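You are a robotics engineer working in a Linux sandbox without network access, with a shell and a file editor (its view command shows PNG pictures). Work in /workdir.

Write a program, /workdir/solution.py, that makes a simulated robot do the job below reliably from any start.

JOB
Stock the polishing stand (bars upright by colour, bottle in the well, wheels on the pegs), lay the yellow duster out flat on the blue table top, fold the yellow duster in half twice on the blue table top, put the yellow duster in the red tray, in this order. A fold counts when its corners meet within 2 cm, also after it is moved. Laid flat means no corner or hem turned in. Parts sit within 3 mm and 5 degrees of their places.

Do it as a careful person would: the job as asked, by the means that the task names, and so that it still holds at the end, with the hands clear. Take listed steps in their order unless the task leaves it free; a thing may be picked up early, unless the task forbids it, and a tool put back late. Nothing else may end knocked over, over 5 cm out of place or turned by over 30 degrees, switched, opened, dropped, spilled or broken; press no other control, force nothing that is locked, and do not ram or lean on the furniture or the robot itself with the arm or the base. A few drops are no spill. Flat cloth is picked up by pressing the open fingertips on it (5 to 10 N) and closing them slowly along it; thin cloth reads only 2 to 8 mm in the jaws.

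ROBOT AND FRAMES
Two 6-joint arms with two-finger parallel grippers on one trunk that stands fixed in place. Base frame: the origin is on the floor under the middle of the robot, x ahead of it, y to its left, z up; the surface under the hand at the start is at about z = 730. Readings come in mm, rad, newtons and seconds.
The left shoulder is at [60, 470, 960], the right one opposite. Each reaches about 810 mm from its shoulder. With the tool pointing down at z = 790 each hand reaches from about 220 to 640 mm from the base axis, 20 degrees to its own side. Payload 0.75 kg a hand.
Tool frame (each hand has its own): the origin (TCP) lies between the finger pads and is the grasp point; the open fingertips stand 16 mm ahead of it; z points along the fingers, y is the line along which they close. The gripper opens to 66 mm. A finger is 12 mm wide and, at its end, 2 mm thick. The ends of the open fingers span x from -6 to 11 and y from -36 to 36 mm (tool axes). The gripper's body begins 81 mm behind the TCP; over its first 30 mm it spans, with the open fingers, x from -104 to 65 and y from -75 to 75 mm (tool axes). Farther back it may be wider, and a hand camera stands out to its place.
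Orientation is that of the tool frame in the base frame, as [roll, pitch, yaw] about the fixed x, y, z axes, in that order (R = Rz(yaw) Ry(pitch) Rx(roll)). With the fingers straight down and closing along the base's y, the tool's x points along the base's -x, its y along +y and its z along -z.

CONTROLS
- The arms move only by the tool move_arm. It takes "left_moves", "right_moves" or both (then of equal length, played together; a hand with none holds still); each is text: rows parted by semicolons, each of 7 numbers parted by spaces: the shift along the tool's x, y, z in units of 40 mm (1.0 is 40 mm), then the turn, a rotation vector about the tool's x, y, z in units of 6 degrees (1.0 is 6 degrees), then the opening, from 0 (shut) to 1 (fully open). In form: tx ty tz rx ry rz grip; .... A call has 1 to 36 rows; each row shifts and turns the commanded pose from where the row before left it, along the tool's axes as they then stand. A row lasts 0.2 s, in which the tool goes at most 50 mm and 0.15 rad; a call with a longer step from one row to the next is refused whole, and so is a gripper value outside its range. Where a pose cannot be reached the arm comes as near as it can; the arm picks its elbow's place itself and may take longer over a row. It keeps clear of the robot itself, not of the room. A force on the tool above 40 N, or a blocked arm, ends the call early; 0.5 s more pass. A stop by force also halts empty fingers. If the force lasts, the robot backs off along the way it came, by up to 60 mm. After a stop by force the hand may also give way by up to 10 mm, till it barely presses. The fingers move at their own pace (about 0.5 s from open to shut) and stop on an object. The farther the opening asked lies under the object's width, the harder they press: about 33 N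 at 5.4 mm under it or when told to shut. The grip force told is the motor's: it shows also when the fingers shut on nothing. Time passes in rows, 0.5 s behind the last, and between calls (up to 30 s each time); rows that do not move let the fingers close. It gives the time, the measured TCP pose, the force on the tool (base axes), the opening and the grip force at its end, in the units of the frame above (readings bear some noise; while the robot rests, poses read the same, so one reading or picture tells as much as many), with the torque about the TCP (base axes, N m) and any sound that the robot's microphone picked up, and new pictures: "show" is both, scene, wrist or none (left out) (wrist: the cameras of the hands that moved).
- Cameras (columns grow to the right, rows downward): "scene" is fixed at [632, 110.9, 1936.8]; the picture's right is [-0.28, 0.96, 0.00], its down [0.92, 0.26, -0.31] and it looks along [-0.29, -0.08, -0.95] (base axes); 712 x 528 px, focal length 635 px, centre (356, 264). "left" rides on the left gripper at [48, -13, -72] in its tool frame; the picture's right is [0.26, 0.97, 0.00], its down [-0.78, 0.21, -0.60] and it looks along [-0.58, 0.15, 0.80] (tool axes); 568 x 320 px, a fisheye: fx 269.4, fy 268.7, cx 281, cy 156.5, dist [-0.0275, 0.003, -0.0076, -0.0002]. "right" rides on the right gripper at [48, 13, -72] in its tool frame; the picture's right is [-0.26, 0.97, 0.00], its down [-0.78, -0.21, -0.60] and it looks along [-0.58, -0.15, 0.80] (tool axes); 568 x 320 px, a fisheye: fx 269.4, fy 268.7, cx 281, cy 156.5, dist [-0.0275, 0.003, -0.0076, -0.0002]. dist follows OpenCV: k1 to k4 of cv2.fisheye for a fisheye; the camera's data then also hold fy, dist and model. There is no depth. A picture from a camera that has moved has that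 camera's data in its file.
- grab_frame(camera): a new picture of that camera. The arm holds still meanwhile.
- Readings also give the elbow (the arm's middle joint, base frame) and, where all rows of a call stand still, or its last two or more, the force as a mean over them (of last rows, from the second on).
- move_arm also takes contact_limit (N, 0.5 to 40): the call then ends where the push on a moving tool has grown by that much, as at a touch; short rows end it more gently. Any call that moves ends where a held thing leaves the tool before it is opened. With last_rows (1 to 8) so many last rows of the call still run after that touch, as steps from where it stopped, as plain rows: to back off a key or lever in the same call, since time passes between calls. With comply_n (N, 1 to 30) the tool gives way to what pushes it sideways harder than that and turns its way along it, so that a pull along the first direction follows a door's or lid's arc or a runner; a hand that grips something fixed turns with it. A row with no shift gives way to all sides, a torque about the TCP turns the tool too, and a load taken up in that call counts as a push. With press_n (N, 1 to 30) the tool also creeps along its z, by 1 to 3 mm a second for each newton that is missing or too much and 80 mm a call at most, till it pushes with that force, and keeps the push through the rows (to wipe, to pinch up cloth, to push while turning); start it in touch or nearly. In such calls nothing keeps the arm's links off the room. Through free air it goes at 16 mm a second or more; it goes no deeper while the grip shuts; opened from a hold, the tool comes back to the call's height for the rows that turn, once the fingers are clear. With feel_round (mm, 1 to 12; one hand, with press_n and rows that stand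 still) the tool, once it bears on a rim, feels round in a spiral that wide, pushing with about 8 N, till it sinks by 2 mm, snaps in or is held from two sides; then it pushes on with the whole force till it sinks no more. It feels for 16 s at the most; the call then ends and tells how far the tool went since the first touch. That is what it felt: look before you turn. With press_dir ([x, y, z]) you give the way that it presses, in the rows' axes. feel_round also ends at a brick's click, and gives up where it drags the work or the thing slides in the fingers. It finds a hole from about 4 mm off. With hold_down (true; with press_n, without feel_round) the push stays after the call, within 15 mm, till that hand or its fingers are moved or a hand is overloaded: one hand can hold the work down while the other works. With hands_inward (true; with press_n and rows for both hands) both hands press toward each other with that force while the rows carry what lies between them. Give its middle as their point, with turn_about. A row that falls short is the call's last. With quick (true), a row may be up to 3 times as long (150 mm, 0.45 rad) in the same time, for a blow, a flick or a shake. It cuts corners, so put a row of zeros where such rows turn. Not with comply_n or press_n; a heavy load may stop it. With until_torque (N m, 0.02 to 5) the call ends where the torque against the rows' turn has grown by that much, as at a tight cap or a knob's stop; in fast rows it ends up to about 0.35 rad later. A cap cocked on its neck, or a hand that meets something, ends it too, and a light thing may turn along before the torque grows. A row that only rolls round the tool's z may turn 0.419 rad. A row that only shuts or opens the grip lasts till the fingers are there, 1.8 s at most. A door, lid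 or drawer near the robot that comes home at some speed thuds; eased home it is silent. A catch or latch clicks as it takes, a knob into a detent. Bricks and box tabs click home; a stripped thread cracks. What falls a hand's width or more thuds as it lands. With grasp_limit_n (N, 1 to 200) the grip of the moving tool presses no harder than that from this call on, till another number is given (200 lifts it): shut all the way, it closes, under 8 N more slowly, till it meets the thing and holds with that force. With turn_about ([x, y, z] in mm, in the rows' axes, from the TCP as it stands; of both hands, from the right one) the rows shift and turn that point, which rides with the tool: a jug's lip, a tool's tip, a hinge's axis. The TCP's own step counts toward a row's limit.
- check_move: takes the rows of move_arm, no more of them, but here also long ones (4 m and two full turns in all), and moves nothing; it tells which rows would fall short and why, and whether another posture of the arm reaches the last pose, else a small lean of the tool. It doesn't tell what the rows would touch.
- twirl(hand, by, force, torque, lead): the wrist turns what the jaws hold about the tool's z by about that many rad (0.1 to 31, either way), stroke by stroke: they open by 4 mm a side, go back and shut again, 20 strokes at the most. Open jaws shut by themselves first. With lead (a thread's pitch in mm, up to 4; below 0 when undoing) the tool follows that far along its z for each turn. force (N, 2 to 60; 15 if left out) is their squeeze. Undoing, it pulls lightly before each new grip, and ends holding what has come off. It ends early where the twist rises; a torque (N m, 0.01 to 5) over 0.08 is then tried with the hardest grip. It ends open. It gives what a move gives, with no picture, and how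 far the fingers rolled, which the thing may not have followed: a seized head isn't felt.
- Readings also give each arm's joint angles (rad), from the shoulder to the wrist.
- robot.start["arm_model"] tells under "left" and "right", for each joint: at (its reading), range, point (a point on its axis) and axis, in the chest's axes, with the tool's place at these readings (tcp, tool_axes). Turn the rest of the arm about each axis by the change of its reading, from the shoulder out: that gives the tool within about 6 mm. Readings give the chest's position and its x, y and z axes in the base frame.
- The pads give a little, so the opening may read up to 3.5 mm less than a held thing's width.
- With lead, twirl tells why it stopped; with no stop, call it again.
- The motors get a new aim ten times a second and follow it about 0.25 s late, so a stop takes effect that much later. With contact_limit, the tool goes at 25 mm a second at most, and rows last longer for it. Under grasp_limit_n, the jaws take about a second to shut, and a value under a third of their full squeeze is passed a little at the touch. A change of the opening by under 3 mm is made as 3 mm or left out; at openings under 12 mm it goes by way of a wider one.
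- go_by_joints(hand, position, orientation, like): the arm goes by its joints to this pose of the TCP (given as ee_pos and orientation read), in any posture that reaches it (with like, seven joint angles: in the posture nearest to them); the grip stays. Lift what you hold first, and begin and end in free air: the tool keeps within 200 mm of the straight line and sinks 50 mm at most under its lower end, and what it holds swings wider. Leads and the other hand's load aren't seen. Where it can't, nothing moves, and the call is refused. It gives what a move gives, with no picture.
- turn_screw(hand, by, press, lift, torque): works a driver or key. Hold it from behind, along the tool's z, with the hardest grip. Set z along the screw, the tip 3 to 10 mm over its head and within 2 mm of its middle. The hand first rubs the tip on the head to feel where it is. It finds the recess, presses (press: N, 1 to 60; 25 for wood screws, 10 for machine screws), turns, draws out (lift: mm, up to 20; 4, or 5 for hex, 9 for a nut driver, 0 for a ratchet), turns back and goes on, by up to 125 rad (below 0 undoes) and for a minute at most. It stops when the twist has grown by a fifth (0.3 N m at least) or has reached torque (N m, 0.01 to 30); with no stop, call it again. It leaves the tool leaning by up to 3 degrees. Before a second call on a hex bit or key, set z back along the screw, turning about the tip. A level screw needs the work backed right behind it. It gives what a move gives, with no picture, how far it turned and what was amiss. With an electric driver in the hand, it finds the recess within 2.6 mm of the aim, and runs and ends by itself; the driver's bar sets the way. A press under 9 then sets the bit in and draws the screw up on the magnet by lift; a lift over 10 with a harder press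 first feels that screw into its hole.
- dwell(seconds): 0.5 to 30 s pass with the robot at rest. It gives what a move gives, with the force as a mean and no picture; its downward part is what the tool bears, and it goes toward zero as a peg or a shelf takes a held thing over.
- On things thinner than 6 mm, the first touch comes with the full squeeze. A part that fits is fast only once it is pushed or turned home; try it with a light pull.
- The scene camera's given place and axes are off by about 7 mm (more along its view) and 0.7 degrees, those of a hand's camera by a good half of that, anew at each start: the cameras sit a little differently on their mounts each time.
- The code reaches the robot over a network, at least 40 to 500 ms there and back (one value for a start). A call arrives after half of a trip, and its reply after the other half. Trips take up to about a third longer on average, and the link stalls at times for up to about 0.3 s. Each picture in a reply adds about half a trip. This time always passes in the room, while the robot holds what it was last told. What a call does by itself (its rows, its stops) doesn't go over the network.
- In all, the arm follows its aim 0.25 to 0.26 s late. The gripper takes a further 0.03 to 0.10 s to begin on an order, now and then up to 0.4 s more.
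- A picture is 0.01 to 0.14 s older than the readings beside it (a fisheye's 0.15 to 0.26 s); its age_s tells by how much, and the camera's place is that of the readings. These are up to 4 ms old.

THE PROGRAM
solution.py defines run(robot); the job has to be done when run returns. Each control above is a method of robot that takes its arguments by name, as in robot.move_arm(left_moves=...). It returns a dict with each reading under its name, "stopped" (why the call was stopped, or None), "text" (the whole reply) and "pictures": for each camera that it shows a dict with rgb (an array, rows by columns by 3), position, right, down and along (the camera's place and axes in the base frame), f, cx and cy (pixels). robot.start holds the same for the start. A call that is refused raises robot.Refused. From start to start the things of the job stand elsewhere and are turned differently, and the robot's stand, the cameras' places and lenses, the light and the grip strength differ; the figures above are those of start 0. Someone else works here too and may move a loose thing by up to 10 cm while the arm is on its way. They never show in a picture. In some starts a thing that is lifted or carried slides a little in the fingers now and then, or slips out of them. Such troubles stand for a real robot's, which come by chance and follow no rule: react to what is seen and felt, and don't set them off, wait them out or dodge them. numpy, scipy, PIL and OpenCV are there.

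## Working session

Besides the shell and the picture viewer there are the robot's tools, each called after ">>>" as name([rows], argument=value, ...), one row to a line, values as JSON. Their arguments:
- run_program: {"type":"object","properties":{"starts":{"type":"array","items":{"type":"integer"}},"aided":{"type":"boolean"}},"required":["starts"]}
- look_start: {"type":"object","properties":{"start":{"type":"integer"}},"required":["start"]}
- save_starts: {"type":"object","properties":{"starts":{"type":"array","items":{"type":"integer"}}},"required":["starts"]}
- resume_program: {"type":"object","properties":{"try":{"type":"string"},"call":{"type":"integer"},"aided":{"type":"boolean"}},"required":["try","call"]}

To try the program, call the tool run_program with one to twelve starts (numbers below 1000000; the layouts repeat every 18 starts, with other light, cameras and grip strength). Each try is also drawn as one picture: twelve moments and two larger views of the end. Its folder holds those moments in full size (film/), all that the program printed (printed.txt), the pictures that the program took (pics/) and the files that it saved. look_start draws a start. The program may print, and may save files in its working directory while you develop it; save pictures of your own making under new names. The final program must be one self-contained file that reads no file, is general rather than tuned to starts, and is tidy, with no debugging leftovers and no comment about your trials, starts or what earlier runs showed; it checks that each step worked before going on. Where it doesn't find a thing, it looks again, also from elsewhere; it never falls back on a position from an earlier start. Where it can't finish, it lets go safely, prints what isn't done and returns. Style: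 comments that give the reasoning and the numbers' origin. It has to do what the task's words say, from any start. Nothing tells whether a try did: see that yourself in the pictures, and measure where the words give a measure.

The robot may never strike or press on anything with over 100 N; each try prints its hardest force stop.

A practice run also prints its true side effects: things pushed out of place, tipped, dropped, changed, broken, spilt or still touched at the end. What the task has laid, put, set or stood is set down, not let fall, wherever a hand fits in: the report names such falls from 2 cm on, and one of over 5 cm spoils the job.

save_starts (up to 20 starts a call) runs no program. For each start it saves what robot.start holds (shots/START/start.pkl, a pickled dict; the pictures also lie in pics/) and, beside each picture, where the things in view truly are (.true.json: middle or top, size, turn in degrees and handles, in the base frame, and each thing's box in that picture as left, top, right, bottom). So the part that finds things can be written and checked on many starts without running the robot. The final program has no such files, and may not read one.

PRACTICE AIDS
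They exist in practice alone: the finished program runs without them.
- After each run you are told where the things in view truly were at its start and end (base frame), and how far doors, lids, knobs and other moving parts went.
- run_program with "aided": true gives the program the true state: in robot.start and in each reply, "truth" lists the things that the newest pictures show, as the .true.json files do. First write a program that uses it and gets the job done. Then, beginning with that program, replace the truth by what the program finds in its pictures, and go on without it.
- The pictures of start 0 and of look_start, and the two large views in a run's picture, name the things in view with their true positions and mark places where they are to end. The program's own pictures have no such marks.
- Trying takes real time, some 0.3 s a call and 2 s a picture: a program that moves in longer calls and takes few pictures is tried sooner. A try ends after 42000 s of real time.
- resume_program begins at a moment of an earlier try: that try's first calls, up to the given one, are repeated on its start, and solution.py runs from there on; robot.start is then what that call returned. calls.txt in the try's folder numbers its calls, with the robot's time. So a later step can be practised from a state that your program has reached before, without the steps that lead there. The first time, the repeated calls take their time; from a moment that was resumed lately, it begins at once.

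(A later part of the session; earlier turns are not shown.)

```bash
cd /workdir; ls -d runs/15* 2>/dev/null | head -20; ls; cat dev/resume.txt; cat dev/o.sh; cat dev/main_k5.py; cat dev/debug.py
```

```text
runs/150_start89
runs/151_start89
runs/152_start89
runs/153_start89
runs/154_start89
runs/155_start89
runs/156_start89
runs/157_start89
runs/158_start89
runs/159_start89
__pycache__
b.sh
build.py
dev
kin0.py
mont.py
pics
runs
shots
sim
solution.py
src
src_old1
src_old10
src_old2
src_old3
src_old4
src_old5
src_old6
src_old7
src_old8
src_old9
start0
v
zoom.py
109_start54/ck236.pkl
109_start54/ck252.pkl
109_start49/ck246.pkl
109_start49/ck262.pkl
124_start58/ck254.pkl
124_start64/ck271.pkl
124_start65/ck262.pkl
124_start69/ck274.pkl
124_start66/ck291.pkl
124_start60/ck310.pkl
124_start64/ck255.pkl
129_start64/ck272.pkl
142_start89/ck359.pkl
#!/bin/sh
cd /workdir; date +%H:%M; for d in $(ls -d runs/* | tail -${1:-1}); do echo $d; grep -v -E 'CHECKPOINT|pressed|resumed|= start|swivel|gaps|scoop|SLIDE|tugged' $d/out.txt | sed -E 's/ [0-9]+s [0-9]+w\]//; s/, /,/g; s/ open [0-9.]+//; s/CLOTH //' | cut -c1-190; done
def run(robot):
    w = restore(Folder, robot, resumed(robot))
    try:
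        job = queued(); cloth = rel(w, 'start')
        exec(job, globals(), dict(w=w, c=cloth))
    except Exception:
        note(traceback.format_exc()[-260:])
import pickle, time, traceback
np.set_printoptions(suppress=True, precision=1, linewidth=220)
_OUT = open('out.txt', 'w')
_STATE = {'n': 0, 't': 0, 'log': [], 'w0': time.time()}
def note(*words):
    print('[%d %.0fs %.0fw]' % (_STATE['n'], _STATE['t'], time.time() - _STATE['w0']), *[('%.2f' % w if isinstance(w, float) else w) for w in words], file=_OUT, flush=True)
class Spy:
    def __init__(s, robot): s.r = robot; s.start = robot.start; s.Refused = robot.Refused; s.truth = robot.start.get('truth')
    def __getattr__(s, name):
        def call(**k):
            r = getattr(s.r, name)(**k); _STATE['n'] += 1; _STATE['t'] = r.get('time', _STATE['t'])
            if r.get('truth'): s.truth = r['truth']
            s.last = r
            if r.get('stopped'): note('STOP', r['stopped'][:70])
            ex = [l for l in r['text'].split('\n') if not l.startswith(('time', 'left_', 'right_', 'chest', 'left joints', 'right joints', 'taken', 'stopped', 'stops so far'))]
            if ex: note('TEXT', ' / '.join(ex)[:200])
            return r
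        return call
_look = World.look
def _spy_look(self, arm=None):
    v = _look(self, arm)
    d = dict(rgb=v.rgb.astype(np.uint8), lens=v.lens.__dict__, p=v.pose.p, R=v.pose.R, clear=np.packbits(v.clear), ref=v.reference, name=arm.name if arm else 'scene',
             truth=getattr(self.robot, 'truth', None), hands={a.name: (a.pose.p, a.pose.R, a.width) for a in self.arms}, given={k: self.given[k] + self.errors[k] for k in ('stand', 'table') if k in self.given})
    pickle.dump(d, open('v%03d.pkl' % _STATE['n'], 'wb'))
    v.number = _STATE['n']
    return v
World.look = _spy_look
def save_world(w, f='world.pkl'):
    pickle.dump(dict(errors=w.errors, given={k: (v.p, v.R) if isinstance(v, Pose) else v for k, v in w.given.items()}, refs=w.references), open(f, 'wb'))
class _P(pickle.Pickler):
    def persistent_id(s, o):
        if isinstance(o, Pose): return ('Pose', o.p, o.R)
        if isinstance(o, Part): return ('Part', o.colour, o.pose.p, o.pose.R)
        if isinstance(o, Arm): return ('Arm', o.name)
        if isinstance(o, (View, Matches, Spy)): return ('none',)
        return None
def checkpoint(w, tag=''):
    note('CHECKPOINT', tag)
    d = {k: v for k, v in w.__dict__.items() if k not in ('robot', 'sightings', 'left', 'right', 'arms')}
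    _P(open('ck%03d.pkl' % _STATE['n'], 'wb')).dump(dict(w=d, arms={a.name: a.__dict__ for a in w.arms}, n=_STATE['n'], truth=w.robot.truth))
def restore(cls, robot, path):
    w = cls.__new__(cls); w.robot = Spy(robot); w.left = Arm.__new__(Arm); w.right = Arm.__new__(Arm); w.arms = (w.left, w.right); w.sightings = []
    class U(pickle.Unpickler):
        def persistent_load(s, i): return Pose(i[1], i[2]) if i[0] == 'Pose' else getattr(w, i[1]) if i[0] == 'Arm' else Part(i[1], Pose(i[2], i[3])) if i[0] == 'Part' else None
    d = U(open(path, 'rb')).load(); w.__dict__.update(d['w'])
    for k, v in d['arms'].items(): getattr(w, k).__dict__.update(v)
    _STATE['n'] = d['n']
    if not w.robot.truth: w.robot.truth = d['truth']
    return w
def resumed(robot):
    """The checkpoint, of those named in dev/resume.txt, that fits the state in which this run begins."""
    if robot.start['time'] < 0.5: return None
    class U(pickle.Unpickler):
        def persistent_load(s, i): return i
    def miss(path):
        d = U(open(path, 'rb')).load()
        return sum(norm(d['arms'][n]['read_pose'][1] - robot.start[n + '_ee_pos']) for n in ('left', 'right'))
    paths = ['/workdir/runs/' + l.strip() for l in open('/workdir/dev/resume.txt') if l.strip()]
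    best = min(paths, key=miss); note('resumed', best, miss(best))
    return best
def true(w, name): return [t for t in (w.robot.truth or []) if t['name'] == name]
def cloth_truth(w, tag=''):
    if tag in ('tent', 'sheet', 'laid') or tag.endswith('!'): w.look()
    t = true(w, 'yellow duster')
    if not t: note(tag, 'no cloth truth'); return None
    c = np.array(t[0]['own_corners']); c[:, 2] -= 730
    note(tag, 'CLOTH', c.astype(int).tolist(), 'top', t[0]['top_z'] - 730, 'open', t[0].get('lies_open'))
    return c
def report(w, tag, cloth, ok=None):
    t = true(w, 'yellow duster'); m, ahead, size = cloth.frame()
    words = [np.round(size), 'short %d' % cloth.shortfalls().max(), 'fill %.3f' % (cloth.area / size.prod()), round(angle_of(ahead) / DEG), ok]
    if t:
        t = t[0]; c = np.array(t['own_corners']) - (0, 0, 730)
        local = np.c_[(c[:, :2] - m) @ np.array([ahead, left_of(ahead)]).T, c[:, 2]]
        gaps = [(round(norm(c[i] - c[j])), round(norm((c[i] - c[j])[:2]))) for i in range(4) for j in range(i) if norm(c[i] - c[j]) < 120]
        words = [np.round(local).astype(int).tolist(), 'top', round(t['top_z'] - 730), 'GAP', gaps if len(gaps) < 3 else np.max(gaps, 0)] + words
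    note('=', tag, *words); checkpoint(w)
    if ok and PEEK and tag == 'even_out':
        a = w.right; corner = m - size[0] / 2 * ahead - size[1] / 2 * left_of(ahead); ns = []; cols = w.obstacles()
        for back, z in ((45, 14), (5, 26)):
            way = rot_z(55 * DEG)[:2, 0]; pose = tips_at(at(corner - back * way, z), 55 * DEG, 36 * DEG)
            if a.room(pose) > 0.02 and cols.clearance(pose(hand_points(66))) > 8:
                w.fly(a, pose.raised(40), opening=66); w.go(a, pose); ns.append(w.look(a).number); w.go(a, pose.raised(100))
        note('SURVEY', tag, ns); w.park()
PEEK = False
```

```bash
cd /workdir; cat src/10_arm.py; cat src/45_room.py; cat dev/t89.py; cat dev/exp.py | head -60
```

```text
# ---------------------------------------------------------------- arms

ROW_MM, ROW_RAD = 48.0, 0.145           # just under what a row may do


class Arm:
    """One arm. Its joint angles are taken in the right arm's sense and always with the elbow up."""

    def __init__(self, name, start):
        self.name = name
        model = start["arm_model"][name]
        points, chest = np.array(model["point"]), np.array([0.0, 0.0, start["chest position"][2]])
        upper = points[3] - points[1]
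        self.shoulder = points[1] + chest
        self.upper, self.fore = norm(upper), norm(points[5] - points[3])
        self.hand = norm(np.array(model["tcp"]) - points[5])
        self.crook = np.arctan2(norm(upper[:2]), upper[2]) - model["at"][1]
        ranges = np.delete(np.array(model["range"]), 2, axis=0)
        # Stay off the joints' ends, off the stretched elbow and off the straight wrist.
        self.low = np.maximum(ranges[:, 0] + 0.08, [-9, -9, self.crook + 0.27, -2.0, 0.2, -9])
        self.high = np.minimum(ranges[:, 1] - 0.06, [9, 9, 2.75, 2.0, 9, 9])
        self.offset = np.zeros(6)       # true joint angles less their readings, found by calibration
        self.side = np.zeros(6)         # the way each joint last moved, -1 to 1
        self.slack = np.zeros(3)        # how far the aim lies inside what the hand presses on
        self.aim_R = DOWN.copy()        # rows are given in the commanded axes; they start straight down
        self.opening = FULL_OPEN
        self.read(start)

    def read(self, reply):
        turn = Rotation.from_euler("xyz", reply[self.name + "_orientation"]).as_matrix()
        self.read_pose = Pose(reply[self.name + "_ee_pos"], turn)
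        self.read_q = self.solve(self.read_pose)
        self.width = reply[self.name + "_width"]
        self.force = np.array(reply[self.name + "_contact_force"])

    @property
    def q(self):
        return self.read_q + self.offset

    @property
    def pose(self):
        return self.forward(self.q)

    def joints_at(self, q):
        """Elbow and wrist."""
        heading = rot_z(q[0])
        elbow = self.shoulder + heading @ rot_y(q[1] + self.crook)[:, 2] * self.upper
        return elbow, elbow + heading @ rot_y(q[1] + q[2])[:, 2] * self.fore

    def forward(self, q):
        R = rot_z(q[0]) @ rot_y(q[1] + q[2]) @ rot_z(q[3]) @ rot_y(q[4]) @ rot_z(q[5])
        return Pose(self.joints_at(q)[1] + self.hand * R[:, 2], R)

    def solve(self, pose):
        """Joint angles for a tool pose; beyond its reach the arm comes out stretched."""
        w = pose.p - self.hand * pose.R[:, 2] - self.shoulder
        cos_bend = (w @ w - self.upper ** 2 - self.fore ** 2) / (2 * self.upper * self.fore)
        bend = np.arccos(np.clip(cos_bend, -1, 1))
        slope = np.arctan2(np.hypot(w[0], w[1]), w[2])
        slope -= np.arctan2(self.fore * np.sin(bend), self.upper + self.fore * np.cos(bend))
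        heading = np.arctan2(w[1], w[0])
        M = (rot_z(heading) @ rot_y(slope + bend)).T @ pose.R
        return np.array([heading, slope - self.crook, bend + self.crook, np.arctan2(M[1, 2], M[0, 2]),
                         np.arccos(np.clip(M[2, 2], -1, 1)), np.arctan2(M[2, 1], -M[2, 0])])

    def room(self, pose):
        """How far the joint nearest to its limit stays off it; below zero the pose is out of reach."""
        q = self.solve(pose)
        return min((q - self.low).min(), (self.high - q).min())

    def play(self, q):
        """How far friction leaves each joint behind its aim: half the gap between the step responses
        in the two directions. It grows with the load, so at the shoulder with the wrist's reach."""
        reach = norm((self.joints_at(q)[1] - self.shoulder)[:2])
        return np.array([2.2, 2.5 + 0.028 * reach, 4.0, 2.0, 2.0, 1.0]) * 1e-3

    def aims(self, path):
        """Poses to command so that the true hand runs through `path`, friction allowed for."""
        last, side = self.q, self.side.copy()
        poses, sides = [self.forward(self.read_q + self.play(last) * side).moved(self.slack)], [side]
        for pose in path:
            q = np.clip(self.solve(pose), self.low - 0.05, self.high + 0.05)
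            side = np.clip(side + (q - last) / 1e-3, -1, 1)     # a step of 2 mrad counts as a reversal
            poses.append(self.forward(q - self.offset + self.play(q) * side))
            sides.append(side)
            last = q
        return poses, sides

    def swing(self, goal, here=None, speed=34.0):
        """A path through free air: the TCP on a straight line, the wrist unwinding as its joints must."""
        here = here or self.pose
        q0, q1 = self.solve(here), self.solve(goal)

        def along(part):
            by_joints = self.forward(q0 + part * (q1 - q0))
            return Pose(here.p + part * (goal.p - here.p), by_joints.R)

        steps = [along(part) for part in np.linspace(0, 1, 9)]
        if min(self.room(pose) for pose in steps[1:-1]) < min(0.0, self.room(here)):
            def along(part):
                return self.forward(q0 + part * (q1 - q0))
            steps = [along(part) for part in np.linspace(0, 1, 9)]
        return [along(part) for part in eased(rows_needed(steps, speed))]


def rows_needed(poses, speed):
    pairs = list(zip(poses, poses[1:]))
    return max(sum(norm(b.p - a.p) for a, b in pairs) / speed,
               sum(norm(rotvec(b.R @ a.R.T)) for a, b in pairs) / 0.11)


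def eased(rows):
    """Fractions of a way that takes `rows` rows at full speed, with a soft start and stop."""
    count = int(np.ceil(rows + (1.5 if rows > 1 else 0.5)))
    index = np.arange(count) + 0.5
    pace = np.minimum(1.0, np.minimum(index, count - index) / 1.5)
    return np.cumsum(pace) / pace.sum()


def line(start, goal, speed=30.0):
    """A straight path, `speed` mm a row at the most."""
    return [start.toward(goal, part) for part in eased(rows_needed([start, goal], speed))]


def through(poses, speed=30.0):
    return [pose for a, b in zip(poses, poses[1:]) for pose in line(a, b, speed)]


class Mover:
    """Plays paths of true tool poses on the robot."""

    def __init__(self, robot):
        self.robot = robot
        self.left, self.right = Arm("left", robot.start), Arm("right", robot.start)
        self.arms = (self.left, self.right)

    def other(self, arm):
        return self.left if arm is self.right else self.right

    def play(self, paths, openings=None, pressing=False, **options):
        """Run {arm: poses}. `openings` gives an arm one width, or one for each pose.

        With `pressing` the path ends against something. Returns why the robot stopped, or None.
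        """
        count = max(len(path) for path in paths.values())
        tracks = {}
        for arm, path in paths.items():
            widths = list(np.atleast_1d((openings or {}).get(arm, arm.opening)))
            widths += widths[-1:] * (count - len(widths))
            tracks[arm] = (*arm.aims(list(path) + [path[-1]] * (count - len(path))), widths)
        rows = {arm: [] for arm in paths}
        for i in range(count):
            pieces = max(max(norm(aims[i + 1].p - aims[i].p) / ROW_MM,
                             norm(rotvec(aims[i + 1].R @ aims[i].R.T)) / ROW_RAD)
                         for aims, _, _ in tracks.values())
            pieces = int(pieces / (3 if options.get("quick") else 1)) + 1
            for arm, (aims, sides, widths) in tracks.items():
                step = ((aims[i + 1].p - aims[i].p) / pieces, rotvec(aims[i + 1].R @ aims[i].R.T) / pieces)
                rows[arm] += [(*step, widths[i], sides[i + 1])] * pieces
        stopped = None
        for first in range(0, len(next(iter(rows.values()))), 36):
            stopped = self.send({arm: rows[arm][first:first + 36] for arm in paths}, options)
            if stopped:
                break
        for arm, path in paths.items():
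            short = path[-1].p[2] - arm.pose.p[2]
            arm.slack = min(0.0, short) * UP if pressing and not stopped else np.zeros(3)
        return stopped

    def send(self, rows, options):
        texts, turns = {}, {}
        for arm, steps in rows.items():
            R, lines, turns[arm] = arm.aim_R, [], []
            for shift, turn, width, _ in steps:
                numbers = [*(R.T @ shift / 40), *(R.T @ turn / (6 * DEG)), np.clip(width / FULL_OPEN, 0, 1)]
                lines.append(" ".join("%.5f" % number for number in numbers))
                R = rot(turn) @ R
                turns[arm].append(R)
            texts[arm.name + "_moves"] = ";".join(lines)
        reply = self.robot.move_arm(**texts, **options)
        for arm in self.arms:
            arm.read(reply)
        for arm, steps in rows.items():
            done = -1
            if reply["stopped"]:
                words = reply["stopped"].replace(":", " ").replace(",", " ").split()
                numbers = [int(b) for a, b in zip(words, words[1:]) if a == "row" and b.isdigit()]
                done = min(numbers[0], len(steps)) - 1 if numbers else -1
            arm.aim_R, arm.opening, arm.side = turns[arm][done], steps[done][2], steps[done][3]
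            if norm(rotvec(arm.aim_R @ arm.read_pose.R.T)) > 5 * DEG:
                arm.aim_R = arm.read_pose.R     # the robot has taken its aim back to where it stands
        return reply["stopped"]

    def go(self, arm, *goals, speed=30.0, opening=None, **options):
        """Straight lines through the goals."""
        openings = None if opening is None else {arm: opening}
        return self.play({arm: through([arm.pose, *goals], speed)}, openings, **options)

    def hold_still(self, openings, rows=1, **options):
        """Rows without motion, in which the fingers go to {arm: width, or one width for each row}."""
        steps = {arm: [(np.zeros(3), np.zeros(3), width, arm.side) for width in np.resize(widths, rows)]
                 for arm, widths in openings.items()}
        return self.send(steps, options)

    def press(self, arm, force, way):
        """Creep straight down, by about `way` mm, till the hand pushes with `force`."""
        rows = min(36, int(max(0.0, way) / 3.2) + 4)        # through the air it creeps 16 mm a second
        self.play({arm: [arm.pose.raised(-1.5)] * rows}, pressing=True,
                  press_n=force, press_dir=list(arm.aim_R.T @ -UP))

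    def settle(self, goals, within=1.2, tries=3):
        """Correct what friction has left between the hands and their goals."""
        for _ in range(tries):
            off = {arm: [goal] for arm, goal in goals.items()
                   if norm((arm.pose.p - goal.p) * [1, 1, 0.5]) > within}
            if not off:
                return
            self.play(off)
# ---------------------------------------------------------------- keeping the hand clear

TIP_X = 3.4                             # the middle of the fingertips along the tool's x
FLIGHT = 105.0                          # over the table; the tallest thing, the bottle in its well, is 86


def spaced(*ranges):
    return np.array(list(itertools.product(*(np.linspace(a, b, int((b - a) / 14) + 2) if b > a else [a]
                                             for a, b in ranges))))


# The gripper's body as described, and a box round the camera.
HAND_BODY = np.vstack([spaced((-104, 65), (-75, 75), (-81, -81)), spaced((30, 72), (-34, 34), (-61, -61)),
                       spaced((72, 72), (-34, 34), (-110, -75)), spaced((65, 65), (-75, 75), (-125, -95)),
                       spaced((-104, -104), (-40, 40), (-125, -95)), spaced((45, 45), (-40, 40), (-200, -140))])


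def hand_points(width):
    """Points on the hand in the tool frame. The fingers widen and thicken from their tips on."""
    fingers = [(x, side * (width / 2 + out), TIP - up) for up in range(0, 76, 6) for side in (-1, 1)
               for x in (-1.4 - 0.19 * up, 8.2 + 0.15 * up) for out in (0.0, 2 + 0.6 * up)]
    return np.vstack([fingers, HAND_BODY])


class Columns:
    """Obstacles as upright columns: (pose, half sizes, rounding, top over the table) each."""

    def __init__(self, columns):
        self.middles = np.array([pose.p[:2] for pose, *_ in columns])
        self.turns = np.exp(-1j * np.array([pose.yaw for pose, *_ in columns]))
        self.halves, self.radii, self.tops = (np.array([column[k] for column in columns], float) for k in (1, 2, 3))

    def clearance(self, points):
        local = ((points[:, None, :2] - self.middles) @ (1, 1j)) * self.turns
        dx, dy = np.abs(local.real) - self.halves[:, 0], np.abs(local.imag) - self.halves[:, 1]
        aside = np.hypot(dx.clip(0), dy.clip(0)) + np.maximum(dx, dy).clip(None, 0) - self.radii
        over = points[:, 2:] - TABLE_Z - self.tops
        return (np.hypot(aside.clip(0), over.clip(0)) + np.maximum(aside, over).clip(None, 0)).min()


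class Pilot(Finder):
    """Moves the hands between the things."""

    def obstacles(self, but=None):
        stand = self.stand
        columns = [(on_table(PLATFORM_X - 500, 0), (500, 590), 0, PLATFORM_Z - TABLE_Z),
                   (self.table * Pose((TABLE_HALF[0] + 470, 0, 0)), (500, 2000), 0, 2000),    # the wall's rails
                   (stand * Pose((np.mean(RACK[:2]), np.mean(RACK[2:]), 0)),
                    (np.ptp(RACK[:2]) / 2, np.ptp(RACK[2:]) / 2), 0, RACK_TOP),
                   (stand * Pose((*WELL, 0)), (0, 0), WELL_RADIUS, RACK_TOP)]
        columns += [(stand * Pose((*peg, 0)), (0, 0), 5, PEG_TOP) for peg in PEGS]
        columns += [(self.tray * Pose(R=rot_z(k * np.pi / 2)) * Pose((TRAY_HALF - 3, 0, 0)), (3, TRAY_HALF), 0, TRAY_RIM)
                    for k in range(4)]
        for part in self.loose + self.seated:
            if part is but:
                continue
            top = part.points[:, 2].max() - TABLE_Z
            if part.upright and part.kind != "bar":
                columns.append((part.pose, (0, 0), SHAPES[part.kind][:, 0].max(), top))
            else:
                (x, y), size, angle = cv2.minAreaRect(part.points[:, :2].astype(np.float32))
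                columns.append((on_table(x, y, angle * DEG), np.divide(size, 2), 0, top))
        return Columns(columns)

    def fly(self, arm, goal, load=np.zeros((0, 3)), opening=None, but=None):
        """Swing to a goal, by the lowest arc that keeps the hand and its load (tool frame) clear."""
        columns, here = self.obstacles(but), arm.pose
        points = np.vstack([hand_points(max(arm.width, opening or 0)), load])
        enough = min(15.0, columns.clearance(here(points)) - 3, columns.clearance(goal(points)) - 3)
        ways = []
        for height in (0, FLIGHT + 10, FLIGHT + 50, FLIGHT + 100):
            a, b = (pose.raised(max(0.0, TABLE_Z + height - pose(points)[:, 2].min())) for pose in (here, goal))
            path = (line(here, a) if a.p[2] > here.p[2] else []) + arm.swing(b, a)
            path += line(b, goal) if b.p[2] > goal.p[2] else []
            ways.append((min(columns.clearance(pose(points)) for pose in path), path))
            if ways[-1][0] > enough:
                break
        return self.play({arm: max(ways, key=lambda way: way[0])[1]}, None if opening is None else {arm: opening})
from dry import *
seen=set()
for run in list(range(48,58))+[61,62]:
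    cks=sorted(glob.glob('/workdir/runs/109_start%d/ck*.pkl'%run)); w=restore(cks[1]); key=tuple(np.round((w.table.p[:2]-(43,30))/50))
    if key in seen or key not in ((9,4),(7,0),(8,2),(9,1)): continue
    seen.add(key); a=w.left; p=np.array([340,w.bed[1]+133]); print(w.table.p[:2].round(),a.low[5],a.high[5])
    for h,l,pt in ((90,0,0),(90,-20,0),(90,-20,20),(90,-25,32),(90,20,32),(70,-20,32),(70,-6,32),(45,-15,32),(45,-6,35),(20,-6,35),(0,-6,35),(-90,0,35),(-90,-20,35),(-135,0,35),(-180,6,35)):
        q=tips_at(at(p,4.5),h*DEG,l*DEG,-pt*DEG); print('  ',h,l,pt,np.round(a.solve(q)[3:],2).tolist(),'%.2f %d %d'%(a.room(q),w.obstacles().clearance(q(hand_points(8))),q(HAND_BODY)[:,2].min()-730))
def queued():
    lines = open('/workdir/dev/queue.txt').read().strip().split('\n')
    open('/workdir/dev/queue.txt', 'w').write('\n'.join(lines[1:]) + '\n'); note('JOB', lines[0]); return lines[0]
```

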